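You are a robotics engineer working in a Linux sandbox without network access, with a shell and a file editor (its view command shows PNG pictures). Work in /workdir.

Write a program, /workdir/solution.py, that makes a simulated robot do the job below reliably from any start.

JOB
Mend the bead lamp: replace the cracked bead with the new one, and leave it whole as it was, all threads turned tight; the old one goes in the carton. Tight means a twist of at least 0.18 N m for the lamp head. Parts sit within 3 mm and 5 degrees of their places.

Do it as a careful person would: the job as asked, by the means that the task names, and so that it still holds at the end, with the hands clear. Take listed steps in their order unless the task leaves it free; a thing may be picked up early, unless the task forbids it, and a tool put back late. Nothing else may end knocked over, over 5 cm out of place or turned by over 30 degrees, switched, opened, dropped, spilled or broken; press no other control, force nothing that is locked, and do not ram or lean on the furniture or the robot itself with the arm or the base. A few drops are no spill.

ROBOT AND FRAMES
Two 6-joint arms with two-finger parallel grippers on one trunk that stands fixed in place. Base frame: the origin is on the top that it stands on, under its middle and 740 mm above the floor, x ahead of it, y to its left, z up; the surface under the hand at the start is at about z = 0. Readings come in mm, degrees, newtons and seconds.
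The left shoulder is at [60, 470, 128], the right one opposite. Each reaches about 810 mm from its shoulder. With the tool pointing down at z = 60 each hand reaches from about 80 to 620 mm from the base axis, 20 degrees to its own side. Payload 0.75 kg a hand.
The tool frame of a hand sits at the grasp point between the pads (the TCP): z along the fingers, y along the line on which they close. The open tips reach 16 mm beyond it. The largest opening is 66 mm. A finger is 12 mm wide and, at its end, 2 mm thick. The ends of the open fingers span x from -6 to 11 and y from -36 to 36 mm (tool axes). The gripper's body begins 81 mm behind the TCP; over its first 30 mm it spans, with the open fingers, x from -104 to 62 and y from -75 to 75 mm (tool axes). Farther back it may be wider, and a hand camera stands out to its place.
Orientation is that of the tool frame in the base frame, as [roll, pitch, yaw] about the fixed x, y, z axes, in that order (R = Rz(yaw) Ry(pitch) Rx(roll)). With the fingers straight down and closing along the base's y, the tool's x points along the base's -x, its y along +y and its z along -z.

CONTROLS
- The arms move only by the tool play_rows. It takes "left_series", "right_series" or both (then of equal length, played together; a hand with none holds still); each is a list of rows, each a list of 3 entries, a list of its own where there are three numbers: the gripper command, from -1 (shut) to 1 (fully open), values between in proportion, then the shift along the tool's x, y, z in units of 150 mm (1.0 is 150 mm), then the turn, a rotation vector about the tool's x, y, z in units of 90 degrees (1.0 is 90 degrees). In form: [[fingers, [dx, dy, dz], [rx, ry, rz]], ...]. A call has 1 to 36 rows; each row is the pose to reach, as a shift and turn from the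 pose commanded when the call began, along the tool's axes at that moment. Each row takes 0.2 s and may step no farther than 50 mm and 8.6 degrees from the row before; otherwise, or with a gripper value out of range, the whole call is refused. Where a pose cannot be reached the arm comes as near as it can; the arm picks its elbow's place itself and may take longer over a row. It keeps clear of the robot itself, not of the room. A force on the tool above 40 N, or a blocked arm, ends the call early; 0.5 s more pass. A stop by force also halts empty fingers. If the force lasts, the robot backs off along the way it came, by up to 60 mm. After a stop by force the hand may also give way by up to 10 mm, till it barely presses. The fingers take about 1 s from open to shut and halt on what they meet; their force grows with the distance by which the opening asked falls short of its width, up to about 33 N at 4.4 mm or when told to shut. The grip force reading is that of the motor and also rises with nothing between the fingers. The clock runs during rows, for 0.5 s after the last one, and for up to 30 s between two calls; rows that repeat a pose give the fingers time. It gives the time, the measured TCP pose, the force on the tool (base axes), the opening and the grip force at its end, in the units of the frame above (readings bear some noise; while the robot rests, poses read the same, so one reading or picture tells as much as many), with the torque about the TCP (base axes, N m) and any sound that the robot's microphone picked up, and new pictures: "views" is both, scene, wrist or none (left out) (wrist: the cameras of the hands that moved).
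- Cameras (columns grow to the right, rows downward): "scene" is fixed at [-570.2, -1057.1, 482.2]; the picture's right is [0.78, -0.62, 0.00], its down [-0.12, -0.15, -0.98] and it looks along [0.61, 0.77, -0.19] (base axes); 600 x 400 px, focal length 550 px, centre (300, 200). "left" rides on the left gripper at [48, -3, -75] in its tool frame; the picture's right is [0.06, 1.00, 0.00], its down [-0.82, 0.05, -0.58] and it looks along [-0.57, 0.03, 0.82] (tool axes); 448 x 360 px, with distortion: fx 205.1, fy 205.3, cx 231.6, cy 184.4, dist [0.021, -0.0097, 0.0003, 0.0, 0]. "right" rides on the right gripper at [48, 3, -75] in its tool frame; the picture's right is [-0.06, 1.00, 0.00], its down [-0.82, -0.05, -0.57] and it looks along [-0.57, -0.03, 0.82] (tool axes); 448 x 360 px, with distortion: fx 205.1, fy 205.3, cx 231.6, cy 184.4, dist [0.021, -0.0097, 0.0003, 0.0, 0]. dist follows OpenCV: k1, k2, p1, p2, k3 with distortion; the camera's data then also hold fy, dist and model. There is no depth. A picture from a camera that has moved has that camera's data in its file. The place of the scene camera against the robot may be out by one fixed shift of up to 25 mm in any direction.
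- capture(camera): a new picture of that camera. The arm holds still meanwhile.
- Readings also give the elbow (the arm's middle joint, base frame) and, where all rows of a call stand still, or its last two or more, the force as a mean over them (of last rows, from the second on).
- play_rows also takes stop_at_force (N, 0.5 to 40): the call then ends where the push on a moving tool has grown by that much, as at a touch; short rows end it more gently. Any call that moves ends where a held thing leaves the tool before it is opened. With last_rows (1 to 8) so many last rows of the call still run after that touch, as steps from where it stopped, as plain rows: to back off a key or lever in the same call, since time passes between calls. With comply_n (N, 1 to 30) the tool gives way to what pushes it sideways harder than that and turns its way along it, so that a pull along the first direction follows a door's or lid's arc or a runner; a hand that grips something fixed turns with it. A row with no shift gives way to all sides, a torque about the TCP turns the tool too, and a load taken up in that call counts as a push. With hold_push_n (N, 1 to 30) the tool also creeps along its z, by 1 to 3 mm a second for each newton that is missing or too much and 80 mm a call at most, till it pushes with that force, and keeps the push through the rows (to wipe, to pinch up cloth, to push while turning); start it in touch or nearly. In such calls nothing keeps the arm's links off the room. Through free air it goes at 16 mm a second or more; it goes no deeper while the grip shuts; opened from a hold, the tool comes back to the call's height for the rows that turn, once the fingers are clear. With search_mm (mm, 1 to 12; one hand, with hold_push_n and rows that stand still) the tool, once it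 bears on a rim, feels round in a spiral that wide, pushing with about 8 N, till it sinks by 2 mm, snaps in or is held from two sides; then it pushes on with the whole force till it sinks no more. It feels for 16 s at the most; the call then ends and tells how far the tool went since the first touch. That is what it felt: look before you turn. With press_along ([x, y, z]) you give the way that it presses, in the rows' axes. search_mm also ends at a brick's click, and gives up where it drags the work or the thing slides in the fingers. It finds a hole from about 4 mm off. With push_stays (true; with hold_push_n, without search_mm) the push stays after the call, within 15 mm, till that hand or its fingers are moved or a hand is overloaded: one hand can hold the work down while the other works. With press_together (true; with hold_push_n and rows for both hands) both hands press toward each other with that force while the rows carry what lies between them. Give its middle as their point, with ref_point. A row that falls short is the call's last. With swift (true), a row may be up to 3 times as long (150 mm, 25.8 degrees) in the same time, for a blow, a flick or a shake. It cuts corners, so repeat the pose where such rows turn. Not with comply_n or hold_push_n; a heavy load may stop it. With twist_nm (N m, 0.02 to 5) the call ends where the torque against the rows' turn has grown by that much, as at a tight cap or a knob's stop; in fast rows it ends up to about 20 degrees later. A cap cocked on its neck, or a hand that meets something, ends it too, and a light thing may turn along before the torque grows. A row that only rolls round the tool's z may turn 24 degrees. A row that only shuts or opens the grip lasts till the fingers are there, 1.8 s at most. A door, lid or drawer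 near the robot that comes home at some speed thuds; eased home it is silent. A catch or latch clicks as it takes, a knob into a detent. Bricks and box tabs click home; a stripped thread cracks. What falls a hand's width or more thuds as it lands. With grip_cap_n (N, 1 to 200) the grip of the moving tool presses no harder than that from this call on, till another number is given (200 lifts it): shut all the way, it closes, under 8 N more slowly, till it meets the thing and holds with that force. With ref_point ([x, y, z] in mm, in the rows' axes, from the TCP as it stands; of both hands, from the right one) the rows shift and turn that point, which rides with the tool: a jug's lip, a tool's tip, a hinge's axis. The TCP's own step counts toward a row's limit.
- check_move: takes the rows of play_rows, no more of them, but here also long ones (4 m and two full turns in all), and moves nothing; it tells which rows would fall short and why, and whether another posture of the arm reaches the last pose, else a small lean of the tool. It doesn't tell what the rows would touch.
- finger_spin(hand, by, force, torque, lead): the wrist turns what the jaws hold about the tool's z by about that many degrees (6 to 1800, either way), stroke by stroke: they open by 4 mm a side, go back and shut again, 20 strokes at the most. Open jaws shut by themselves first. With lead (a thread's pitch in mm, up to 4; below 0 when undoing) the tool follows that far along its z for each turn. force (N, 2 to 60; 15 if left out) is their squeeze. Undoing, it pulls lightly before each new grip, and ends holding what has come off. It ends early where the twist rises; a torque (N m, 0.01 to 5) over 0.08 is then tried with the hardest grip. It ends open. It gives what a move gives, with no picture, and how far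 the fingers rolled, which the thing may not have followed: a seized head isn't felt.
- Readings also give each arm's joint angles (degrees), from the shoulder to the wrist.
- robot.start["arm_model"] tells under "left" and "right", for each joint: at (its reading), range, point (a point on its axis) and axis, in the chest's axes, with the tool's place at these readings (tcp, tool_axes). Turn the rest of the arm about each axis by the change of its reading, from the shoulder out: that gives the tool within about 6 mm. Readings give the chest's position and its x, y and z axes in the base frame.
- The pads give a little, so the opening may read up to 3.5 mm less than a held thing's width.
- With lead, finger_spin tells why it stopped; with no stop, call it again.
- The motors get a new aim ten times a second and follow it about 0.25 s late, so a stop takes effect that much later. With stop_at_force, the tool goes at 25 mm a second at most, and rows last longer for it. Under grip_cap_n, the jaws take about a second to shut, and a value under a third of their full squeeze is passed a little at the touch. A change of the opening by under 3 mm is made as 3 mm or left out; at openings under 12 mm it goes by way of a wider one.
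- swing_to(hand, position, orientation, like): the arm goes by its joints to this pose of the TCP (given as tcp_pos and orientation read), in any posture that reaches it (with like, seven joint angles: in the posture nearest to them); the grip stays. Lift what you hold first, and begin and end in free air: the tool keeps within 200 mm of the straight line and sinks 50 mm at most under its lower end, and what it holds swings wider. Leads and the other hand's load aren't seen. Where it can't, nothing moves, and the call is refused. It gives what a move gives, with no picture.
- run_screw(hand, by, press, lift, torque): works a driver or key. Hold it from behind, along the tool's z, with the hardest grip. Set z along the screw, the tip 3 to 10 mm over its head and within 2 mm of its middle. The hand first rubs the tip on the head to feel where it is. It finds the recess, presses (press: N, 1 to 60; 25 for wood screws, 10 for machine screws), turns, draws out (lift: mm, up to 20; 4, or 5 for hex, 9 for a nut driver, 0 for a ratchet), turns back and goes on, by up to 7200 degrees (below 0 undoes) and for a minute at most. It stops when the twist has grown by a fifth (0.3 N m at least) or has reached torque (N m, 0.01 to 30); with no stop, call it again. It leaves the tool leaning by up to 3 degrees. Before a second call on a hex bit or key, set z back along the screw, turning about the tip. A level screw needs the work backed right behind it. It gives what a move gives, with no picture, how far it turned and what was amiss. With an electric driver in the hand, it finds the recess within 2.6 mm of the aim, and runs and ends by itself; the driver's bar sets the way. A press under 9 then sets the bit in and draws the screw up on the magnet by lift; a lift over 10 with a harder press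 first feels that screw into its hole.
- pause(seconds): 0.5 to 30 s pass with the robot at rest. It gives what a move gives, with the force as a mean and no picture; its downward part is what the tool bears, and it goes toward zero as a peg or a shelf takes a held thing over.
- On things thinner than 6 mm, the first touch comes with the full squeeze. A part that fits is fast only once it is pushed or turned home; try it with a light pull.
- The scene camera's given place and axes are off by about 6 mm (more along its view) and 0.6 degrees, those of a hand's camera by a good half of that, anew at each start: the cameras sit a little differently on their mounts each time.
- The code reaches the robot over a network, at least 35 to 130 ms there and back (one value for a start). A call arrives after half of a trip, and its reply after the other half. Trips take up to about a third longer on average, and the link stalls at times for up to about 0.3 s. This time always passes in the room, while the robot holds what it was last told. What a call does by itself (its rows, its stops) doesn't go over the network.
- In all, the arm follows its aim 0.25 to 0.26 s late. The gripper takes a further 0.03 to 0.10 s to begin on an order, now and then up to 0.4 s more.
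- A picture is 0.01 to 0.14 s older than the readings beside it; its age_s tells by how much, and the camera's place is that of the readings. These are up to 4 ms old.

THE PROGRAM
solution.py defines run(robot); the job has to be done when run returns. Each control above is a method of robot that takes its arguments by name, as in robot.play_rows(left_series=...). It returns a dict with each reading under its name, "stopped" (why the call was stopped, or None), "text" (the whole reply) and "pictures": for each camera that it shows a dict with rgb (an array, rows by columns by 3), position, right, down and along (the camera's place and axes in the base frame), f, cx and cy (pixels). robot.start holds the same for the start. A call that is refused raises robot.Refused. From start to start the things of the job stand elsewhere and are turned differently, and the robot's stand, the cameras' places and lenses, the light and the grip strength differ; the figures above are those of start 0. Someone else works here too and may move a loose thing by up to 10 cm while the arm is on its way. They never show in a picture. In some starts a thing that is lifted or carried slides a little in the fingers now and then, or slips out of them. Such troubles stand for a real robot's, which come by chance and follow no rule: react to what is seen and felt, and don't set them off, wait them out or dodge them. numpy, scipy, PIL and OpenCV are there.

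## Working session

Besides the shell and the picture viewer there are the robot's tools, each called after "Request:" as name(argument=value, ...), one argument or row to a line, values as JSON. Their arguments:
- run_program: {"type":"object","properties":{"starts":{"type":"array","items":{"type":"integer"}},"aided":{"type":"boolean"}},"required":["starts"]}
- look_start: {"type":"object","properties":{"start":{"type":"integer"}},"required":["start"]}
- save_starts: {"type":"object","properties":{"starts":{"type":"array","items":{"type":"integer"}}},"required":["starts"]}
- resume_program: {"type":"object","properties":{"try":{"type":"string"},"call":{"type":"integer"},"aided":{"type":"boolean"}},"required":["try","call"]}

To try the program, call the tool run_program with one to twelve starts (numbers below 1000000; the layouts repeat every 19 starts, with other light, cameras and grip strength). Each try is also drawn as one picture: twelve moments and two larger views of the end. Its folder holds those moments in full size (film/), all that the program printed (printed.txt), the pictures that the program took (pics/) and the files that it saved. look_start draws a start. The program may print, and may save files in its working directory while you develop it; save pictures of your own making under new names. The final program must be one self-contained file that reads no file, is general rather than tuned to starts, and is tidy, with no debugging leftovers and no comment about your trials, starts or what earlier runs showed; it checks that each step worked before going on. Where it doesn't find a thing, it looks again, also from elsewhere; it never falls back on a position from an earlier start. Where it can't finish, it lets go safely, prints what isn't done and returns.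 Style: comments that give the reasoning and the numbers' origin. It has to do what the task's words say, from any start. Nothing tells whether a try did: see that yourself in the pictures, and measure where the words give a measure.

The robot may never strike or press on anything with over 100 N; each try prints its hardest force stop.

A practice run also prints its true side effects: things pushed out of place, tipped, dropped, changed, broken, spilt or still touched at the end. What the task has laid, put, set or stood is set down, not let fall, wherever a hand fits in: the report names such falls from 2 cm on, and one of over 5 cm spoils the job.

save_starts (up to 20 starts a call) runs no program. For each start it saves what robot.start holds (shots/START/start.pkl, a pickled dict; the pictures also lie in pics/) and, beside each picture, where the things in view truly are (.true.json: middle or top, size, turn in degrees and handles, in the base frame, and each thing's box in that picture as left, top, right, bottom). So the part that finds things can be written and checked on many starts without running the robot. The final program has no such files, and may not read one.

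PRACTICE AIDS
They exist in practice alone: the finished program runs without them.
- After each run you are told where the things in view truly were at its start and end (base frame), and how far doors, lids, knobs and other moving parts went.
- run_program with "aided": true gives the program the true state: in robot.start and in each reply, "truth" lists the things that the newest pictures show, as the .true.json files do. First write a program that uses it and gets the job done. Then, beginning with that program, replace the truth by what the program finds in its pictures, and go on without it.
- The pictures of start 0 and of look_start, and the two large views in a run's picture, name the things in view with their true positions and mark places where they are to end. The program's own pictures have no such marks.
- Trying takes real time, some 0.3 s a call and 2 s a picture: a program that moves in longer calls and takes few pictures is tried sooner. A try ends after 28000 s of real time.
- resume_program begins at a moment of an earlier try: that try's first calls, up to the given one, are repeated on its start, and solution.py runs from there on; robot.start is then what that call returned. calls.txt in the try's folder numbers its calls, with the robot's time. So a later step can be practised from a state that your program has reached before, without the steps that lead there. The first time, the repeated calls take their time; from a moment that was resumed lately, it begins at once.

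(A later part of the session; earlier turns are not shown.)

```bash
cd /workdir && sed -n 1,300p src/85_job.py
```

```text
# ---------------------------------------------------------------------------
# The job
# ---------------------------------------------------------------------------

class Job:
    """Takes the lamp apart down to the cracked bead and builds it up again with the new one.

    The left hand does it all. Each step is chosen from the state of the scene, so after a slip
    or a miss the job goes on from wherever the parts then are.
    """

    WHOLE = [NEW_BEAD, DISC, SPINDLE, HEAD, SHADE]
    GUARD = 14.0  # N; above what the joints' friction adds to the force reading on a straight way
    THREAD, TURNS = 4.5, 1120 * DEG  # the head rises 4.5 mm on its thread, in a little over three turns
    LIFT = 60.0  # takes a part's underside over the tallest loose one beside it
    LEAN = 55 * DEG  # the most that the hand can lean before its motor housing meets the table
    PEG = 7.5  # the shade sinks this far from the top of the head's peg to its seat
    STROKE = 160 * DEG  # the wrist rolls this far to either side; its range is 175 degrees
    PUSH = 10.0  # N on the head while it is turned, so that the foot neither rocks nor turns along
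    TIGHT = 0.28  # N m; half as much again as the 0.18 that is asked for

    def __init__(self, robot):
        self.robot = robot
        self.arm = Arm(robot, "left")
        self.eye = Eye(robot, self.arm)
        self.scene = Scene(self.arm)
        self.hand = Hand(self.arm, self.eye, self.scene)
        self.finder = Finder(self.hand)
        self.surveyed = self.recalibrated = self.discarded = self.checked = False
        self.head = "as found"  # then "loose", and at last "tight" (or "stuck", and off again)
        self.turned = self.TURNS  # how far the head is screwed on
        self.missed = []  # hand axes with which the last tries at a loose part failed

    # ----- loose parts -----

    def standoff(self, part, frame, axes):
        """How far back from its grip the hand has to be for the fingertips to pass over a part."""
        return Wedge.high - part.grip + 14 + np.max(-part.points @ frame[:3, :3].T @ axes[:, 2])

    def grips(self, part, frame, any_way=False):
        """Hand axes that can grip a loose part at this pose; those that come nearest along its hole first."""
        hole, outward = frame[:3, 2], bearing(frame[:3, 3] - self.scene.base)
        headings = list(outward + np.arange(-165, 166, 15) * DEG)
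        if abs(hole[2]) > np.cos(20 * DEG):
            hole = np.sign(hole[2]) * UP
        else:
            headings += list(bearing(hole) + np.arange(0, 360, 90) * DEG)
        options, costs = [], []
        for heading in headings:
            for lean in (0, 15, -15, 30, -30, 38, -38, 45, -45, 52):
                axes = hand_axes(heading, lean * DEG)
                askew, tilt = abs(axes[:, 1] @ hole), angle_between(axes[:, 2], -hole)
                tilt = min(tilt, np.pi - tilt) if part.reversible else tilt
                if askew < (0.7 if part.pieces is BEAD_PIECES else 0.2):
                    # The pads meet the part's waist; a bead is round up to 61 degrees from it.
                    cost = 2 * askew + (abs(lean) * DEG if any_way else 4 * max(tilt, abs(lean) * DEG))
                elif np.ptp(part.points @ frame[:3, :3].T @ axes[:, 1]) < Arm.OPENING - 4:
                    # Where it lies against something, any grip will do that gets it into the open.
                    cost = 12 + abs(lean) * DEG + 3 * min(askew, np.sqrt(max(0, 1 - askew ** 2)))
                else:
                    continue
                options.append(axes)
                costs.append(cost)
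        goals = np.array([self.hand.grip_pose(part, frame, axes) for axes in options])
        backs = [goal @ pose(-self.standoff(part, frame, goal[:3, :3]) * UP) for goal in goals]
        usable, awkward = self.hand.feasible(goals, 2, ignore=[part], table=3, load=False)
        usable &= self.hand.feasible(backs, 4, load=False)[0]
        usable &= self.arm.solve([raised(goal, self.LIFT) for goal in goals])[1]
        roomy = self.hand.feasible(goals, 12, ignore=[part], table=15, load=False)[0]
        return [options[k] for k in np.argsort(costs + awkward + 0.7 * ~roomy) if usable[k]]

    def pick_up(self, part, any_way):
        """Grip a loose part and lift it; tells whether that worked."""
        hand, loose = self.hand, self.scene.loose
        options = self.grips(part, loose[part], any_way)
        options.sort(key=lambda axes: sum(norm(rotvec(axes.T @ other)) < 30 * DEG for other in self.missed))
        if not options:
            raise Trouble("the %s lies where the fingers cannot get at it" % part.name)
        back = hand.travel(*[hand.grip_pose(part, loose[part], axes) @ pose(-self.standoff(part, loose[part], axes) * UP)
                             for axes in options[:12]])
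        # Someone may have moved it meanwhile: look before going in, and again before shutting.
        if not self.finder.track(self.eye.look(), part):
            return False
        axes = back[:3, :3]
        goal = hand.grip_pose(part, loose[part], axes)
        arrived = hand.slide(goal, self.GUARD) and norm((self.arm.pose - goal)[:3, 3]) < 15
        if arrived and self.finder.track(self.eye.look(), part):
            self.arm.settle(hand.grip_pose(part, loose[part], axes), 1.8)
            if hand.shut_on(part, loose[part]):
                del loose[part]
                self.missed = []
                hand.slide(raised(self.arm.pose, self.LIFT))
                hand.measure_hold(needed=False)
                return True
        self.missed.append(axes)
        hand.withdraw(max(20, norm((back - self.arm.pose)[:3, 3])))
        return False

    def fetch(self, part, any_way=False):
        """Get a loose part into the hand, its hole along the fingers unless any way will do."""
        for _ in range(8):
            if self.hand.held is part and (any_way or self.hand.hold_tilt < 9 * DEG):
                return
            if self.hand.held:
                self.park()  # which stands it up, or lays it so that it can be stood up next
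            if self.scene.covered(part):
                self.fetch(SHADE, any_way=True)
                self.park()
            self.finder.find(part)
            self.pick_up(part, any_way)
        raise Trouble("the %s could not be taken up the right way" % part.name)

    def resting(self, spot, axes):
        """The tool pose with these axes at which the held part rests on a spot."""
        hand = self.hand
        return pose(spot + hand.held.resting_height(axes @ hand.hold[:3, :3]) * UP - axes @ hand.hold[:3, 3], axes)

    def placing(self, spot, options, costs):
        """The best of these hand axes for setting the held part down on a spot; None if none will do."""
        hand = self.hand
        goals = np.array([self.resting(spot, axes) for axes in options])
        usable, awkward = hand.feasible(goals, 8, table=10, load=False)
        usable &= hand.feasible([raised(goal, 35) for goal in goals], 15)[0]
        usable &= self.arm.solve(goals @ pose(-55 * UP))[1]
        best = [k for k in np.argsort(costs + awkward) if usable[k]][:3]
        return next((options[k] for k in best if hand.route(raised(goals[k], 35)) is not None), None)

    def set_down(self, spot, axes):
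        """Lower the held part till the spot bears it, then let go; False if it is borne too early."""
        hand, part = self.hand, self.hand.held
        above = hand.travel(raised(self.resting(spot, axes), 35))
        hand.measure_hold(needed=False)
        upright = hand.carrying(spot, axes)[:3, :3]
        if (max(angle_between(axes[:, 2], upright[:, 2]), hand.hold_tilt) < 10 * DEG
                and self.arm.line(self.resting(spot, upright)) is not None):
            axes = upright
        goal = self.resting(spot, axes)
        hand.slide(raised(goal, 4), self.GUARD)
        if not hand.press(goal[2, 3] - 12) or self.arm.pose[2, 3] > goal[2, 3] + 7:
            hand.slide(above)
            return False
        self.scene.loose[part] = frame = hand.load_pose
        hand.let_go()
        hand.withdraw(self.standoff(part, frame, axes))
        if not self.finder.track(self.eye.look(), part):
            self.finder.find(part)
        return True

    def parking(self):
        """A free spot and hand axes for the held part: upright, or else lying so that it can be stood up next."""
        hand, part = self.hand, self.hand.held
        spots = self.scene.free_spots(part, self.arm.pose[:3, 3])
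        spots = spots[::1 + len(spots) // 100]
        ways = [(spot, UP) for spot in spots] * (hand.hold_tilt < self.LEAN)
        if part is not SHADE:  # along the way round the shoulder, the hand can lean to either end
            ways += [(spot, side * np.cross(UP, unit(spot - self.scene.base))) for spot in spots for side in (1, -1)]
        for spot, hole in ways:
            options = [rot(turn * DEG * hole) @ swing(hand.hold[:3, 2], hole) for turn in range(0, 360, 10)]
            axes = self.placing(spot, options, [3 * angle_between(axes[:, 2], -UP) for axes in options])
            if axes is not None:
                frame = self.resting(spot, axes) @ hand.hold
                if hole is UP or any(abs(grip[:, 2] @ hole) > np.cos(self.LEAN) for grip in self.grips(part, frame)[:1]):
                    return spot, axes
        raise Trouble("there is no free spot for the %s" % part.name)

    def park(self):
        for _ in range(3):
            spot, axes = self.parking()
            if self.set_down(spot, axes):
                return
            self.scene.rule_out(spot, 50)
        raise Trouble("the %s did not come down on the table" % self.hand.held.name)

    def discard(self):
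        """Put the cracked bead in the carton, leaning the hand as far as the reach needs."""
        scene = self.scene
        if not (OLD_BEAD in scene.loose and scene.in_carton(scene.loose[OLD_BEAD][:3, 3])):
            self.fetch(OLD_BEAD, any_way=True)
            self.finder.find_carton()
            spot = raised(scene.carton, scene.CARTON_FLOOR)[:3, 3]
            ways = [(roll, lean) for roll in (0, 25, -25, 180) for lean in range(-40, 51, 5)]
            options = [hand_axes(bearing(spot - scene.base) + roll * DEG, lean * DEG) for roll, lean in ways]
            axes = self.placing(spot, options, [abs(lean) * 2 * DEG for _, lean in ways])
            if axes is None or not self.set_down(spot, axes):
                raise Trouble("the cracked bead could not be set on the carton's floor")
        self.finder.find_carton()
        self.discarded = scene.in_carton(scene.loose[OLD_BEAD][:3, 3])

    # ----- parts on the lamp -----

    def lamp_axes(self, rolls=(0, 30, -30, 60, -60, 90, -90)):
        outward = bearing(self.scene.lamp[:3, 3] - self.scene.base)
        return [hand_axes(outward + roll * DEG) for roll in rolls]

    def over_lamp(self, frame):
        """A tool pose lifted till the fingertips, and what they hold, are 14 mm over the lamp."""
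        below = self.hand.held.half + self.hand.hold[2, 3] if self.hand.held else 0
        return raised(frame, self.scene.top + 14 + max(below, Wedge.high) - frame[2, 3])

    def straddle(self, part, options):
        """Bring the open fingers down round the lamp's top part; gives that part's pose."""
        hand, scene = self.hand, self.scene
        for _ in range(4):
            grips = [hand.grip_pose(part, scene.seat(part), axes) for axes in options()]
            grips = [grip for grip, usable in zip(grips, hand.feasible(grips, 8, ignore=["lamp"])[0]) if usable]
            above = hand.travel(*map(self.over_lamp, grips))
            moved = self.finder.track_lamp(self.eye.look())
            if moved == np.inf:
                self.finder.find_lamp()
            if moved > 12:
                continue
            grip = hand.grip_pose(part, scene.seat(part), above[:3, :3])
            self.arm.settle(self.over_lamp(grip), 2.5)
            hand.slide(grip, self.GUARD)
            frame = self.centre_on(part, above[:3, :3]) if self.arm.pose[2, 3] < grip[2, 3] + 8 else None
            if frame is not None:
                return frame
            hand.slide(self.over_lamp(self.arm.pose))
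        raise Trouble("the fingers could not be brought round the %s" % part.name)

    def centre_on(self, part, axes):
        """Centre the open fingers on the part between them, so that shutting won't push the lamp."""
        sighting = self.finder.seated(self.eye.look(), part)
        if sighting is None:
            return None
        frame = pose(sighting.pose[:3, 3])
        self.scene.lamp[:2, 3] = frame[:2, 3]
        self.arm.settle(self.hand.grip_pose(part, frame, axes), 1.3)
        return frame

    def lift_off(self):
        """Draw the held part straight up off the lamp."""
        goal = self.over_lamp(self.arm.pose)
        if not any(self.hand.slide(goal, self.GUARD) for _ in range(3)):
            raise Trouble("the %s sticks on the lamp" % self.hand.held.name)

    def take_off(self, part):
        if part is HEAD and self.head != "loose":
            self.unscrew()
        else:
            if not self.hand.shut_on(part, self.straddle(part, self.lamp_axes)):
                raise Trouble("the fingers did not get hold of the %s" % part.name)
            self.scene.stack.pop()
        self.lift_off()
        self.hand.measure_hold()

    def aim_at_rod(self):
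        """Hold the part beside the rod's top, where one picture shows both; gives the hand's axes."""
        hand, scene = self.hand, self.scene
        for _ in range(4):
            level = raised(scene.lamp, ROD_TOP + 14 + hand.held.half)[:3, 3]
            beside = hand.travel(*[hand.carrying(level - 38 * axes[:, 0], axes) for axes in self.lamp_axes()])
            moved = self.finder.track_lamp(hand.measure_hold())
            if moved == np.inf:
                self.finder.find_lamp()
            if moved < 8 and angle_between(hand.load_pose[:3, 2], UP) < 4 * DEG:
                return beside[:3, :3]
        raise Trouble("the %s could not be lined up with the rod" % hand.held.name)

    def enter(self):
        """Get the rod's top into the held part's hole."""
        hand, half = self.hand, self.hand.held.half
        for radius in (3, 4, 5):
            axes = self.aim_at_rod()
            rim = hand.carrying(raised(self.scene.lamp, ROD_TOP + half)[:3, 3], axes)
            hand.slide(raised(rim, 14))
            hand.lower(rim)
            hand.press(rim[2, 3] - 10)
            if self.arm.pose[2, 3] > rim[2, 3] - 4:
                hand.feel_for_hole(radius)
            if self.arm.pose[2, 3] < rim[2, 3] - 4:
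                return rim
            hand.slide(raised(rim, 14))
        raise Trouble("the rod did not go into the %s" % hand.held.name)

    def thread(self):
        """Carry the held part down the rod to its seat and leave it there."""
        hand, part = self.hand, self.hand.held
        rim = self.enter()
        seat = max(rim[2, 3] - (ROD_TOP + part.half - part.seat), self.scene.lamp[2, 3] + ROD_TOP - hand.PALM)
        if part is not HEAD:
            goal = pose([*self.arm.pose[:2, 3], seat + 4], rim[:3, :3])
            if self.arm.pose[2, 3] > goal[2, 3] + 4:
                any(hand.slide(goal, self.GUARD) for _ in range(3))
            hand.press(seat - 10)
            if abs(self.arm.pose[2, 3] - seat) > 9:  # half the thinnest part
                self.lift_off()
                raise Trouble("the %s did not come down on its seat" % part.name)
        self.leave_on_lamp()

    def leave_on_lamp(self):
        part = self.hand.held
        if part in (HEAD, SHADE):  # they go on by only a few mm, and may have tipped in the fingers instead
            self.hand.measure_hold()
            frame = self.hand.load_pose
            if norm((frame - self.scene.lamp)[:2, 3]) > 6 or angle_between(frame[:3, 2], UP) > 6 * DEG:
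                self.lift_off()
                raise Trouble("the %s went on askew" % part.name)
```

```bash
cd /workdir && sed -n 300,600p src/85_job.py; cat src/90_run.py
```

```text
                raise Trouble("the %s went on askew" % part.name)
        self.scene.lamp[:2, 3] = self.hand.load_pose[:2, 3]
        self.hand.let_go()
        self.scene.stack.append(part)
        self.hand.slide(self.over_lamp(self.arm.pose))
        if not self.sits(part):
            self.scene.stack.pop()
            self.hand.lost = (part, self.scene.seat(part))
            raise Trouble("the %s is not seen on its seat" % part.name)

    def sits(self, part):
        """Whether the lamp's top part is seen in its place (the loose head: on its thread's start)."""
        view = self.eye.look()
        self.finder.track_lamp(view)
        lift = self.THREAD * (part is HEAD and self.head == "loose")
        sighting = self.finder.seated(view, part, lift)
        return sighting is not None and norm((sighting.pose - raised(self.scene.seat(part), lift))[:3, 3] / [5, 5, 8]) < 1

    def hover(self, extra=0.0):
        """Bring the empty hand over the lamp, from where its top shows best; leaning adds reach."""
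        place = self.scene.lamp[:3, 3]
        options = self.lamp_axes() + [hand_axes(bearing(place - self.scene.base), lean * DEG) for lean in (12, 25)]
        self.hand.travel(*[raised(self.over_lamp(pose(place, axes)), extra) for axes in options])

    def crown(self):
        """Set the shade's socket on the head's peg, which the shade hides from the camera."""
        hand, scene = self.hand, self.scene
        if hand.held is not SHADE:
            self.hover()
            if self.finder.track_lamp(self.eye.look()) > 12:
                self.finder.find_lamp()
                raise Trouble("the lamp is not where it was")
        self.fetch(SHADE)
        # A look from afar tells whether the lamp was moved meanwhile; if not, the close one holds.
        known = scene.lamp
        self.finder.find_lamp()
        if norm((scene.lamp - known)[:2, 3]) < 7:
            scene.lamp = known
        seat = scene.seat(SHADE)[:3, 3]
        above = hand.travel(*[self.over_lamp(hand.carrying(seat, axes)) for axes in self.lamp_axes()])
        hand.measure_hold()
        goal = hand.carrying(seat, above[:3, :3])
        if hand.slide(raised(goal, self.PEG + 14), self.GUARD):
            hand.lower(raised(goal, self.PEG))
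            if hand.press(goal[2, 3] - 8) and self.arm.pose[2, 3] > goal[2, 3] + self.PEG / 2:
                hand.feel_for_hole(4)
        if abs(self.arm.pose[2, 3] - goal[2, 3]) > self.PEG / 2 + 1:
            self.lift_off()
            raise Trouble("the shade did not come down on its seat")
        self.leave_on_lamp()

    # ----- the head's thread -----

    def roll(self, angle, step, **options):
        """Roll the hand about its z (positive tightens), by rows of this step; gives how far it got."""
        count, before = int(np.ceil(abs(angle) / step)), self.arm.q[5]
        self.arm.play([(np.zeros(3), angle * (k + 1) / count * UP) for k in range(count)], **options)
        self.hand.check_hold()
        return before - self.arm.q[5]

    def turn_head(self, angle, step, **options):
        """Turn the held head while pushing on it, which also follows the thread; tells whether it resisted."""
        # Off its thread the head is loose on the rod's top, and a firm push would tip it.
        threaded = min(self.turned, self.turned + angle) > 90 * DEG
        self.turned += self.roll(angle, step, hold_push_n=self.PUSH if threaded else 3, **options)
        self.scene.lamp[:2, 3] = self.hand.load_pose[:2, 3]
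        return "torque" in self.arm.stopped

    def grip_head(self, roll, first):
        """Grip the head, centred, with the wrist at one end of its stroke."""
        if first:
            frame = self.straddle(HEAD, lambda: self.lamp_axes([roll / DEG]))
        else:
            self.hand.let_go(56)
            self.roll(self.arm.q[5] - roll, 22 * DEG)
            frame = self.centre_on(HEAD, self.lamp_axes([roll / DEG])[0])
        if frame is None or not self.hand.shut_on(HEAD, frame):
            raise Trouble("the fingers did not get hold of the lamp head")

    def comes_off(self):
        """Pull lightly on the held head: it has to rise, and the lamp to stay down."""
        hand, scene, start = self.hand, self.scene, self.arm.pose
        scene.stack.pop()
        if hand.slide(raised(start, 18), 12) and self.arm.pose[2, 3] < start[2, 3] + 14:
            hand.slide(raised(start, 18), 12)
        lamp = self.finder.spot_lamp(self.eye.look())
        rise = self.arm.pose[2, 3] - start[2, 3]
        if rise > 9 and lamp and lamp.pose[2, 3] - scene.lamp[2, 3] < rise / 2:
            return True
        scene.stack.append(HEAD)
        hand.press(start[2, 3] - 10)
        return False

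    def unscrew(self):
        """Turn the head off its thread; ends holding it just over the thread."""
        for stroke in range(8):
            self.grip_head(-self.STROKE, stroke == 0)
            if self.turned < -60 * DEG and self.comes_off():
                self.head, self.turned = "loose", 0.0
                return
            self.turn_head(-2 * self.STROKE, 16 * DEG)
        raise Trouble("the lamp head did not come off its thread")

    def tighten(self):
        """Run the head down its thread till it is snug, then slowly turn it tight."""
        snug = False
        for stroke in range(10):
            self.grip_head(self.STROKE, stroke == 0)
            if not snug:
                # A stop takes effect 0.25 s late, in which time the twist about doubles.
                snug = self.turn_head(2 * self.STROKE, 10 * DEG, twist_nm=0.1)
            elif self.turn_head(72 * DEG, 2 * DEG, twist_nm=self.TIGHT):
                break
            else:
                snug = False
        else:
            raise Trouble("the lamp head did not come tight")
        if self.turned < self.TURNS - 360 * DEG:
            self.head = "stuck"
            raise Trouble("the lamp head binds before it is down")
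        self.head = "tight"
        self.hand.let_go()
        self.hand.slide(self.over_lamp(self.arm.pose))

    # ----- the course of the job -----

    def clear_other_arm(self):
        """The right hand has no part in the job; it goes to its own side, over everything."""
        other = Arm(self.robot, "right")
        rest, reached = other.solve([pose(other.shoulder * [1, 1, 0] + [240, 0, 330], hand_axes(0))])
        if reached[0] and norm((other.chain(rest[0])[0] - other.pose)[:3, 3]) > 120:
            other.follow(other.paced(np.linspace(other.q, rest[0], 30)))

    def check(self):
        """A last look from the side, where the shade can be seen against the parts under it."""
        hand, scene = self.hand, self.scene
        goals = hand.vantages(raised(scene.lamp, 130)[:3, 3], 330, aims=[(0, 0.3)], leans=(10, 20))
        for view in hand.views_from(goals[:5]):
            body = Sighting(view, lamp_pieces(scene.stack[:-1]), scene.lamp, (5, 5, 1 * DEG),
                            [(SHADE.pieces, scene.seat(SHADE))])
            seat = body.pose @ pose(SHADE.seat * UP)
            shade = Sighting(view, SHADE.pieces, seat, (5, 5, 3 * DEG))
            if min(body.match, shade.match) > 0.5:
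                # Distance from the camera is the least sure, so only the offset across the view counts.
                offset = norm(np.cross((shade.pose - seat)[:3, 3], unit((seat - view.camera)[:3, 3])))
                if offset > 4 or angle_between(shade.pose[:3, 2], seat[:3, 2]) > 4.5 * DEG:
                    self.take_off(SHADE)
                    raise Trouble("the shade did not sit square on the head")
                self.checked = True
                return
        raise Trouble("the finished lamp could not be made out")

    def step(self):
        """Do what comes next; tells whether anything was left to do."""
        hand, stack = self.hand, self.scene.stack
        if not self.surveyed:
            self.finder.survey()
            self.surveyed = True
        elif OLD_BEAD in stack:
            if hand.held:
                self.park()
            elif SHADE not in stack and not self.recalibrated:
                self.finder.calibrate()  # the bare lamp shows far more than the shade did
                self.recalibrated = True
            else:
                self.take_off(stack[-1])
        elif not self.discarded:
            self.discard()
        elif HEAD in stack and self.head == "loose":
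            self.tighten()
        elif HEAD in stack and self.head != "tight":
            self.take_off(HEAD)
        elif HEAD not in stack:
            self.fetch(self.WHOLE[len(stack)])
            self.thread()
        elif SHADE not in stack:
            self.crown()
        elif not self.checked:
            self.check()
        else:
            return False
        return True

    def back_off(self):
        """Get the hand clear of whatever it was at."""
        hand, scene = self.hand, self.scene
        if hand.held in scene.stack or not hand.held:
            hand.let_go()
        if scene.lamp is not None and norm((self.arm.pose - scene.lamp)[:2, 3]) < 30:
            above = self.over_lamp(self.arm.pose)
            if above[2, 3] > self.arm.pose[2, 3]:
                any(hand.slide(above, self.GUARD) for _ in range(3))
        elif hand.clearance(self.arm.q[None])[0] < 25:
            hand.withdraw(50)

    def retrieve(self, part, frame, afresh):
        """Find a part that went astray at this pose: askew on the lamp, down on its seat, or on the table."""
        scene = self.scene
        # The hand goes on for up to 100 mm before a slip is felt.
        if afresh or norm((frame - scene.lamp)[:2, 3]) < 100:
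            self.hover(2 * part.half)
            sighting = self.finder.perched(self.eye.look(), part)
            if sighting:
                scene.loose[part] = sighting.pose
                if not self.pick_up(part, any_way=False):
                    del scene.loose[part]
                    raise Trouble("the %s lies askew on the lamp" % part.name)
                return
            scene.stack.append(part)
            self.hover()
            if self.sits(part):
                return
            scene.stack.pop()
        scene.loose[part] = pose([*frame[:2, 3], part.half])
        self.finder.find(part)

    def recover(self, afresh):
        """After trouble; afresh also puts down what is held, so that the next try has a new grip."""
        hand = self.hand
        self.back_off()
        if hand.lost and not hand.held and hand.lost[0] not in self.scene.stack:
            self.retrieve(*hand.lost, afresh)
        hand.lost = None
        if afresh and hand.held:
            self.park()

    def unload(self):
        """Put down what is held: on a free spot, or as a last resort straight below."""
        hand = self.hand
        try:
            if hand.held:
                self.park()
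        except Trouble:
            if hand.held:
                hand.slide(raised(self.arm.pose, hand.held.half - hand.load_pose[2, 3]), self.GUARD)
                hand.press(0)
                hand.let_go()
                hand.withdraw(70)

    def finish(self):
        """Leave the hand empty and clear of everything, however the job went."""
        for action in (self.back_off, self.unload, lambda: self.hand.travel(*self.finder.stations()[1:])):
            try:
                action()
            except (Trouble, self.robot.Refused) as trouble:
                print("Trouble:", trouble)

    def left_to_do(self):
        stack = self.scene.stack
        things = ["the %s is not on the lamp" % part.name for part in self.WHOLE if part not in stack]
        things += ["the cracked bead is not in the carton"] * (not self.discarded)
        things += ["the lamp head is not tight"] * (HEAD in stack and self.head == "loose")
        return things or ["the last look at the lamp"] * (not self.checked)

    def run(self):
        self.clear_other_arm()
        troubles = []
        # Give up when there is no end of trouble, or the same keeps coming back.
        while len(troubles) < 15 and (not troubles or troubles.count(troubles[-1]) < 4):
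            try:
                if troubles:
                    self.recover(afresh=troubles.count(troubles[-1]) > 1)
                while self.step():
                    pass
                break
            except (Trouble, self.robot.Refused) as trouble:
                print("Trouble:", trouble)
                troubles.append(str(trouble))
        self.finish()
        things = self.left_to_do()
        print("Not done: " + "; ".join(things) if things else "The lamp is mended.")


def run(robot):
    Job(robot).run()
```

```bash
cd /workdir && cat dev/build.sh dev/lib.py dev/drops.py dev/ed.py dev/tr.sh dev/trb.sh; ls dev; ls -d runs/* 2>/dev/null | tail -30; ls
```

```text
#!/bin/sh
# dev build: [run call] resumes with the state saved at that step of that run; $3 = extra python
cd /workdir; cat src/*.py dev/trace.py dev/harness.py > solution.py
[ -n "$1" ] && echo "RESTORE = ('$1', $2)" >> solution.py
[ -n "$3" ] && echo "$3" >> solution.py
python3 -m py_compile solution.py
import pickle,glob,sys,os,time
for _f in sorted(glob.glob('/workdir/src/[1-8]*.py')): exec(compile(open(_f).read(),_f,'exec'))
np.set_printoptions(precision=2,suppress=True,linewidth=200)
def load(run):
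    L=pickle.load(open(f'/workdir/runs/{run}/log.pkl','rb'))
    for n,k,r in L:
        for p in (r.get('pictures') or {}).values():
            if p['rgb'].ndim<3: p['rgb']=cv2.imdecode(p['rgb'],1)
    return L
class Fake:
    def __init__(s,start): s.start=start
def things(r):
    T=r['truth']; T=T['things'] if isinstance(T,dict) else T
    return {t['name']:t for t in T}
def grid(ims,cols):
    h=max(i.shape[0] for i in ims); w=max(i.shape[1] for i in ims); rows=(len(ims)+cols-1)//cols
    W=np.zeros((h*rows,w*cols,3),np.uint8)
    for k,i in enumerate(ims): W[(k//cols)*h:(k//cols)*h+i.shape[0],(k%cols)*w:(k%cols)*w+i.shape[1]]=i if i.ndim==3 else i[...,None]
    return W
def views(run,eye=None):
    L=load(run); rb=Fake(L[0][2]); a=Arm(rb,'left'); eye=eye or Eye(rb,a); out=[]; a=eye.arm
    for n,k,r in L[1:]:
        if 'left_tcp_pos' in r: a.take_readings(r)
        p=(r.get('pictures') or {}).get('left')
        if p is not None:
            v=View(p,eye); v.truth=things(r) if r.get('truth') else {}; out.append(v)
    return eye,out
def overlay(v,sights=(),s=2,text='',fingers=False,pts=True):
    im=cv2.resize(np.ascontiguousarray((v.rgb[:,:,::-1]*255).astype(np.uint8)),None,fx=s,fy=s,interpolation=cv2.INTER_CUBIC)
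    f=lambda uv:np.round(((uv+.5)*s-.5)*8).astype(np.int32)
    for S in sights:
        for pc in S.pieces: cv2.polylines(im,[f(np.clip(Outline(v,pc,S.pose).polygon,-3000,3000))],True,(255,0,255),1,cv2.LINE_AA,3)
        if pts:
            P,N,U,c=S.gather(2)
            for u in U: cv2.circle(im,tuple(int(x) for x in f(u)),8,(255,255,0),-1,cv2.LINE_AA,3)
    if fingers:
        for c in cv2.findContours(v.fingers,0,1)[0]: cv2.polylines(im,[f(c[:,0].astype(float))],True,(0,255,255),1,cv2.LINE_AA,3)
    cv2.putText(im,text,(4,14),0,.5,(0,0,0),3); cv2.putText(im,text,(4,14),0,.5,(255,255,255),1)
    return im
RUNS=lambda p:sorted(os.path.basename(f) for f in glob.glob(f'/workdir/runs/{p}_*'))
def polydist(poly,U):
    d=np.roll(poly,-1,0)-poly; n=d[:,::-1]*[1,-1]/(norm(d,axis=1)[:,None]+1e-9)
    return ((U[:,None]-poly[None])*n[None]).sum(2).max(1)
def shape_opt(build,x0,items,sig,rounds=4,doubt=(2,3,2*DEG),prior5=None):
    "items: list of [view, pose, key]; build(x,key,view)->pieces"
    x=np.array(x0,float); x0=x.copy(); sig=np.array(sig,float)
    for it in range(rounds):
        Hs=np.diag(sig**-2.); g=(x-x0)/sig**2; R=[];Ms=[]
        for item in items:
            v,T,key=item[:3]; P=build(x,key,v); S=Sighting(v,P,T,doubt if len(item)<4 else item[3]); Ms.append(S.match)
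            if S.match<.25: continue
            item[1]=S.pose; pts,N,U,c=S.gather(3 if it==0 else 2); _,Jp=S.misfit(pts,N,U)
            D=lambda P:np.stack([polydist(Outline(v,p,S.pose).polygon,U) for p in P])
            D0=D(P); own=np.abs(D0).argmin(0); ii=np.arange(len(U)); r=D0[own,ii]
            Js=np.stack([(D(build(x+np.eye(len(x))[k]*.2,key,v))[own,ii]-r)/.2 for k in range(len(x))],1)
            w=1/(1+(r/(1 if it<2 else .5))**2)**2; J=np.c_[Js,-Jp]; H=J.T@(J*w[:,None]); b=J.T@(w*r); n=len(x)
            H[n:,n:]+=np.diag(np.array(doubt if len(item)<4 else item[3])[[0,0,1,2,2]]**-2.)*(prior5 or .01)
            K=H[:n,n:]@np.linalg.inv(H[n:,n:]); Hs+=H[:n,:n]-K@H[n:,:n]; g+=b[:n]-K@b[n:]; R.append(r)
        x-=np.linalg.solve(Hs,g); R=np.concatenate(R); print(it,'med|r| %.3f'%np.median(np.abs(R)),'match %.3f'%np.mean(Ms),x)
    print('sd',np.sqrt(np.diag(np.linalg.inv(Hs))))
    return x

import io,zlib
_PARTS = {p.name: p for p in (OLD_BEAD, NEW_BEAD, DISC, SPINDLE, HEAD, SHADE)}
TN={'new bead': 'bead', 'cracked bead': 'cracked bead', 'disc': 'pink disc', 'spindle': 'blue spindle', 'lamp head': 'lamp head', 'shade': 'dome shade'}
class _U(pickle.Unpickler):
    def persistent_load(s, n): return _PARTS[n]
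def restore(job,blob):
    for n, d in _U(io.BytesIO(zlib.decompress(blob))).load().items(): (job if n == 'job' else getattr(job, n)).__dict__.update(d)
def looks(run,only=None):
    "yields (call, job in its state then, view, truth)"
    L=load(run); S=pickle.load(open(f'/workdir/runs/{run}/states.pkl','rb')); job=Job(Fake(L[0][2]))
    for k in S:
        if isinstance(k,tuple) and (only is None or k[1] in only):
            restore(job,S[k]); r=L[k[1]][2]
            yield k[1],job,View(r['pictures']['left'],job.eye),(things(r) if r.get('truth') else {})
def job_at(run,n):
    L=load(run); job=Job(Fake(L[0][2])); restore(job,pickle.load(open(f'/workdir/runs/{run}/states.pkl','rb'))[n]); return job

# ---- practice only: let go of carried parts at random, to exercise the recovery code ----
_call0 = _Logged.__getattr__
_RNG = [None]; _NDROP = [0]
def _call1(s, name):
    call = _call0(s, name)
    if name != 'play_rows': return call
    def play(**k):
        if _RNG[0] is None: _RNG[0] = np.random.default_rng(int(abs(sum(s.start['pictures']['left']['rgb'].ravel()[::97].astype(int)))) + globals().get('SEED', 0))
        hand = JOB.hand; rows = k.get('left_series')
        part = hand.held
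        if (part and rows and len(rows) > 3 and not set(k) - {'left_series', 'stop_at_force'} and part not in JOB.scene.stack and rows[0][0] == -1
                and _NDROP[0] < globals().get('MAXDROPS', 4) and part.name in globals().get('WHICH', [part.name]) and _RNG[0].random() < DROP * len(rows)):
            i = int(_RNG[0].integers(0, len(rows) - 1)); _NDROP[0] += 1
            wide = min(1.0, 2 * (part.width + 13) / 66 - 1)
            new = rows[:i] + [[wide] + r[1:] for r in rows[i:i + 3]]
            _say('  TEST DROP', part.name, 'row', i, 'of', len(rows))
            call(**dict(k, left_series=new))
            r = dict(call(left_series=[[-1, [0, 0, 0], [0, 0, 0]]]))
            r['stopped'] = 'the held thing left the tool'
            print('test drop:', part.name, np.round(hand.arm.pose[:3, 3]).tolist(), r['left_tcp_pos'])
            return r
        return call(**k)
    return play
_Logged.__getattr__ = _call1
def sub(f,a,b):
    f='/workdir/src/'+f; s=open(f).read(); assert s.count(a)==1,(f,a,s.count(a)); open(f,'w').write(s.replace(a,b))
def between(f,a,b,new):
    f='/workdir/src/'+f; s=open(f).read(); i=s.index(a); j=s.index(b,i); open(f,'w').write(s[:i]+new+s[j:])
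#!/bin/bash
# tr.sh RUN a b : condensed trace
grep -v "spot_lamp\|spot \.\|calibrate" /workdir/runs/$1/trace.txt | sed 's/travel .* -> \(.*\) q/travel \1 q/; s/, /,/g; s/  */ /g; s/\.0\([],]\)/\1/g; s/-> None //; s/the commanded pose now.*//' | awk -v a=$2 -v b=$3 '{n=substr($1,2)+0; if(n>=a&&n<=b)print}' | cut -c1-${4:-170}
#!/bin/bash
# trb.sh RUN [before] [after] [max]: the trace round each trouble
sed 's/travel .* -> \(.*\) q/travel \1 q/; s/, /,/g; s/  */ /g; s/\.0\([],]\)/\1/g; s/-> None //; s/the commanded pose now.*//' /workdir/runs/$1/trace.txt | grep -v "calibrate \|settle" | grep -m${4:-1} -B${2:-12} -A${3:-6} ">> recover" | cut -c1-190
base0.py
build.sh
c1.py
drops.py
e1.py
e2.py
e3.py
e4.py
e5.py
ed.py
entries.py
fit0.py
harness.py
jumps.py
kin0.py
lib.py
mont.py
replay.py
src_014
src_016
tr.sh
trace.py
trb.sh
truth.py
vt.py
runs/016_start61
runs/016_start62
runs/016_start63
runs/016_start64
runs/016_start65
runs/016_start78
runs/017_start60
runs/017_start66
runs/017_start67
runs/017_start68
runs/017_start69
runs/017_start70
runs/017_start71
runs/017_start72
runs/017_start73
runs/017_start74
runs/017_start75
runs/017_start79
runs/018_start76
runs/018_start77
runs/018_start80
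runs/018_start81
runs/018_start82
runs/018_start83
runs/018_start84
runs/018_start85
runs/018_start86
runs/018_start87
runs/018_start88
runs/018_start89
__pycache__
dev
pics
runs
shots
solution.py
src
start0
viz
```

```bash
cd /workdir && cat dev/trace.py dev/harness.py; dev/tr.sh 018_start84 80 130 200 | head -70
```

```text
# ---- development tracing (not part of the final program) ----
import functools as _ft
_T = {'new bead': 'bead', 'cracked bead': 'cracked bead', 'disc': 'pink disc', 'spindle': 'blue spindle', 'lamp head': 'lamp head', 'shade': 'dome shade'}
_LOG = []
def _say(*a):
    _LOG.append('[%d %.0f] ' % (ROBOT.n, ROBOT.clock) + ' '.join(str(np.round(x, 2).tolist()) if isinstance(x, (np.ndarray, float, np.floating)) else str(x) for x in a))
def _true(name):
    t = ROBOT.thing(_T.get(name, name))
    return '-' if t is None else '%s t%s' % (t.get('centre'), t.get('tilt'))
def _desc(a):
    if isinstance(a, Part): return a.name
    if isinstance(a, Sighting): return 'S(%.2f n%d %s ax%s)' % (a.match, a.count, np.round(a.pose[:3, 3], 1).tolist(), np.round(a.pose[:3, 2], 3).tolist())
    if isinstance(a, np.ndarray): return np.round(a[:3, 3] if a.shape == (4, 4) else a, 1).tolist() if a.size <= 3 or a.shape == (4, 4) else '.'
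    if isinstance(a, (float, np.floating)): return round(float(a), 2)
    if isinstance(a, (bool, np.bool_, int, str)) or a is None: return a
    return '.'
def _wrap(cls, name, extra=None, enter=False):
    f = getattr(cls, name)
    @_ft.wraps(f)
    def g(self, *a, **k):
        if enter: _say('>>', name, *[_desc(x) for x in a])
        try: r = f(self, *a, **k)
        except Trouble as e:
            _say('  !!', name, e); raise
        if not enter: _say('  ', name, *[_desc(x) for x in a], *['%s=%s' % (i, _desc(x)) for i, x in k.items()], '->', _desc(r), *(extra(self, r, *a) if extra else ()))
        return r
    setattr(cls, name, g)
for _n in 'fetch pick_up park set_down discard straddle take_off thread enter crown unscrew tighten check recover lift_off retrieve unload comes_off'.split(): _wrap(Job, _n, enter=True)
for _n in 'survey calibrate find find_lamp find_carton'.split(): _wrap(Finder, _n, enter=True)
_at = lambda s, *a: ('at', s.arm.pose[:3, 3], 'F', s.arm.force)
_wrap(Hand, 'slide', _at); _wrap(Hand, 'feel_for_hole', _at); _wrap(Hand, 'press', _at); _wrap(Hand, 'travel', lambda s, *a: ('q', np.round(s.arm.q / DEG)) + _at(s)[:2]); _wrap(Hand, 'shut_on', lambda s, *a: ('w', s.arm.width))
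_wrap(Finder, 'perched', lambda s, r, v, p: (_true(p.name),))
_wrap(Arm, 'settle', lambda s, *a: ('at', s.pose[:3, 3]))
_wrap(Hand, 'measure_hold', lambda s, *a: (s.hold[:3, 3], 'ax', s.hold[:3, 2], 'at', s.load_pose[:3, 3], _true(s.held.name)))
_wrap(Finder, 'spot_lamp', lambda s, *a: (_true('lamp foot'),)); _wrap(Finder, 'spot', lambda s, r, v, p, *a: (_true(p.name),))
_wrap(Finder, 'seated', lambda s, r, v, p, *a: (_true(p.name),)); _wrap(Finder, 'track', lambda s, r, v, p: (s.scene.loose[p][:3, 3], s.scene.loose[p][:3, 2], _true(p.name)))
_wrap(Job, 'turn_head', lambda s, *a: ('turned', s.turned / DEG, 'M', s.arm.torque[2], 'at', s.arm.pose[:3, 3], 'F', s.arm.force, _true('lamp foot'), (ROBOT.thing('lamp foot') or {}).get('yaw'), _true('lamp head')))
_wrap(Scene, 'match', lambda s, r, *a: (r[0][:2, 3], bearing(r[0][:3, 0]) / DEG, float(r[1]), float(r[2])))
_wrap(Eye, 'calibrate', lambda s, r: (s.errors[:6] / DEG, s.errors[6:9], 'chi', np.round(r)[-8:], 'sd', np.sqrt(np.diag(s.covariance))[:6] / DEG))
_Sinit = Sighting.__init__
def _sinit(s, *a, **k):
    _Sinit(s, *a, **k)
    if __import__('sys')._getframe(1).f_code.co_name == 'check': _say('   check', _desc(s), _true('lamp foot'), _true('shade'))
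Sighting.__init__ = _sinit


# ---- development harness (not part of the final program) ----
import pickle as _pickle, time as _time, traceback as _tb, copyreg as _cr, io as _io
class _End(BaseException): pass
_PARTS = {p.name: p for p in (OLD_BEAD, NEW_BEAD, DISC, SPINDLE, HEAD, SHADE)}
class _P(_pickle.Pickler):
    def persistent_id(s, o): return o.name if isinstance(o, Part) else None
class _U(_pickle.Unpickler):
    def persistent_load(s, n): return _PARTS[n]
_MEMBERS = ('arm', 'eye', 'scene', 'hand', 'finder')
def _state(job):
    objs = dict(job=job, **{m: getattr(job, m) for m in _MEMBERS})
    d = {n: {k: v for k, v in o.__dict__.items() if k not in _MEMBERS + ('robot', 'cells')} for n, o in objs.items()}
    b = _io.BytesIO(); _P(b).dump(d); return __import__('zlib').compress(b.getvalue())
def _restore(job, blob):
    for n, d in _U(_io.BytesIO(__import__('zlib').decompress(blob))).load().items(): (job if n == 'job' else getattr(job, n)).__dict__.update(d)
_STATES = {}; _step = Job.step; _init = Job.__init__
def _st(job):
    _STATES[ROBOT.n] = _state(job); _say('== step', [p.name for p in job.scene.stack], 'held', job.hand.held and job.hand.held.name)
    if globals().get('UNTIL') and UNTIL(job): raise _End()
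    return _step(job)
def _in(job, robot):
    global JOB
    _init(job, robot); JOB = job
    if globals().get('RESTORE'):
        _restore(job, _pickle.load(open('/workdir/runs/%s/states.pkl' % RESTORE[0], 'rb'))[RESTORE[1]]); job.clear_other_arm = lambda: None
        if globals().get('AFTER'): AFTER(job)
Job.step = _st; Job.__init__ = _in; _look = Eye.look
def _lk(eye):
    v = _look(eye); _STATES['look', ROBOT.n] = _state(JOB); return v
Eye.look = _lk
_state0 = _state
def _state(job):
    job.__dict__.pop('clear_other_arm', None); return _state0(job)
class _Logged:
    def __init__(s, robot):
        s._r = robot; s.start = robot.start; s.Refused = robot.Refused; s.n = 0; s.clock = 0; s.replay = []; s.log = None
        if globals().get('REPLAY'):
            s.replay = _pickle.load(open('/workdir/runs/%s/log.pkl' % REPLAY[0], 'rb'))[:REPLAY[1] + 1]; s.start = s._unpack(s.replay[0][2])
        if globals().get('RESTORE'):
            s.log = _pickle.load(open('/workdir/runs/%s/log.pkl' % RESTORE[0], 'rb'))[:RESTORE[1] + 1]; s.start = s._unpack(s.log[0][2]); s.n = RESTORE[1]
        s.log = s.log or [('start', {}, s._pack(s.start))]; s.truth = s.log[-1][2].get('truth')
    def _pack(s, r):
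        r = dict(r)
        if r.get('pictures'): r['pictures'] = {c: dict(p, rgb=cv2.imencode('.png', p['rgb'])[1]) for c, p in r['pictures'].items()}
        return r
    def _unpack(s, r):
        r = dict(r)
        if r.get('pictures'): r['pictures'] = {c: dict(p, rgb=cv2.imdecode(p['rgb'], 1)) for c, p in r['pictures'].items()}
        return r
    def __getattr__(s, name):
        def call(**k):
            s.n += 1
            if s.clock > globals().get('LIMIT', 1500): _say('TIME LIMIT'); raise _End()
            if s.n < len(s.replay):
                n0, k0, r = s.replay[s.n]
                if n0 != name or set(k0) != set(k):
                    _say('REPLAY DIVERGED', n0, name, list(k0), list(k)); raise _End()
                s.log.append(s.replay[s.n])
                if 'refused' in r: raise s.Refused(r['refused'])
                r = s._unpack(r)
            else:
                if globals().get('OFFLINE'): raise _End()
                try: r = getattr(s._r, name)(**k)
                except s.Refused as e:
                    s.log.append((name, k, {'refused': str(e)})); _say('REFUSED', name, e); raise
                s.log.append((name, k, s._pack(r)))
            s.truth = r.get('truth', s.truth); s.clock = r.get('clock', s.clock)
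            if r.get('stopped'): _say('     STOP:', r['stopped'][:170])
            extra = [l for l in r['text'].split('\n') if 'sound' in l.lower() or 'heard' in l.lower()]
            if extra: _say('     SOUND', extra)
            return r
        return call
    def thing(s, name):
        T = s.truth
        if T is None: return None
        T = T['things'] if isinstance(T, dict) else T
        for t in T:
            if t['name'] == name: return t
_inner = run
def run(robot):
    global ROBOT
    ROBOT = _Logged(robot); t0 = _time.time()
    try: _inner(ROBOT)
    except _End: print('ended at', ROBOT.n)
    except BaseException: _tb.print_exc(file=__import__('sys').stdout)
    finally:
        print('real %.0f s, cpu %.0f s, clock %.0f, calls %d, pictures %d' % (_time.time() - t0, _time.process_time(), ROBOT.clock, ROBOT.n, sum(n == 'capture' for n, k, r in ROBOT.log)))
        d = '/tmp/' if globals().get('OFFLINE') else ''
        open(d + 'trace.txt', 'w').write('\n'.join(_LOG) + '\n'); _pickle.dump(_STATES, open(d + 'states.pkl', 'wb'))
        if not d: _pickle.dump(ROBOT.log, open('log.pkl', 'wb'))
[80 150] slide [168,72.5,213.3] 14.0 -> True at [167.66,73.03,213.01] F [0.1,1.1,-3.7]
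[81 150] measure_hold -> . [0.86,0.08,0.62] ax [0.02,0,-1] at [168.1,72.28,212.39] [163,69,212] t0
[81 150] == step ['cracked bead','disc','spindle'] held lamp head
[81 150] >> park
[81 150] >> set_down [220,220,0] .
[82 152] TEST DROP lamp head row 7 of 33
[83 154] SOUND ['heard: thud']
[85 157] !! travel the lamp head slipped out of the fingers
[85 157] !! set_down the lamp head slipped out of the fingers
[85 157] !! park the lamp head slipped out of the fingers
[85 157] >> recover
[86 159] >> retrieve lamp head [192,114.8,264]
[86 159] >> find lamp head
[88 164] travel [190.6,129.3,99.5] q [65,-1,118,11,51,-41] at [187.48,127.67,99.02]
[90 168] travel [170,154.7,277.8] q [71,-4,85,-0,99,1] at [171.91,154.19,278.91]
[92 171] travel [173.1,159.9,330] q [70,-13,86,0,93,0] at [172.11,162.44,328.97]
[94 174] travel [109.4,286.5,350] q [75,-28,92,-0,114,-0] at [109.41,287.99,350.46]
[96 178] travel [313,257.9,330] q [40,-12,85,-0,93,1] at [313.63,255.84,327.58]
[100 186] travel [2.9,145,330] q [100,-12,86,0,93,0] at [1.45,144.11,321.76]
[102 191] travel [232.4,389.7,350] q [25,-27,92,0,114,-0] at [232.26,388.72,348.49]
[104 194] travel [388.9,441.2,330] q [5,-12,85,0,93,0] at [390.96,441.47,325.49]
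[106 197] travel [232.4,550.3,350] q [-26,-27,92,0,115,-1] at [229.79,550.45,352.33]
[108 200] travel [109.4,653.5,350] q [-75,-27,92,0,116,1] at [109.64,650.49,348.06]
[110 204] travel [346,635,330] q [-30,-12,85,-1,92,-1] at [346.17,638.19,330.22]
[112 206] travel [199.7,769.1,330] q [-65,-13,86,1,92,1] at [201.1,765.21,326.36]
[114 209] travel [2.9,795,330] q [-100,-12,85,0,93,-0] at [3.4,797.15,331.76]
[115 209] !! find the lamp head was not found
[115 209] !! retrieve the lamp head was not found
[115 209] !! recover the lamp head was not found
[115 209] >> recover
[116 210] >> retrieve lamp head [192,114.8,264]
[116 210] >> find lamp head
[119 222] travel [190.6,129.3,99.5] q [65,-1,118,11,51,-41] at [189.43,129.97,99.13]
[121 225] travel [170,154.7,277.8] q [71,-5,86,0,98,1] at [170.6,154.94,276.3]
[123 228] travel [173.1,159.9,330] q [70,-13,85,-0,93,0] at [172.52,162.12,333.03]
[125 231] travel [109.4,286.5,350] q [76,-27,92,0,115,0] at [107.03,287.2,349.8]
[127 235] travel [34.7,235.9,100.4] q [95,-17,134,-0,64,0] at [39.53,235.31,96.8]
[128 235] == step ['cracked bead','disc','spindle'] held None
[128 235] >> take_off spindle
[128 235] >> straddle spindle .
```

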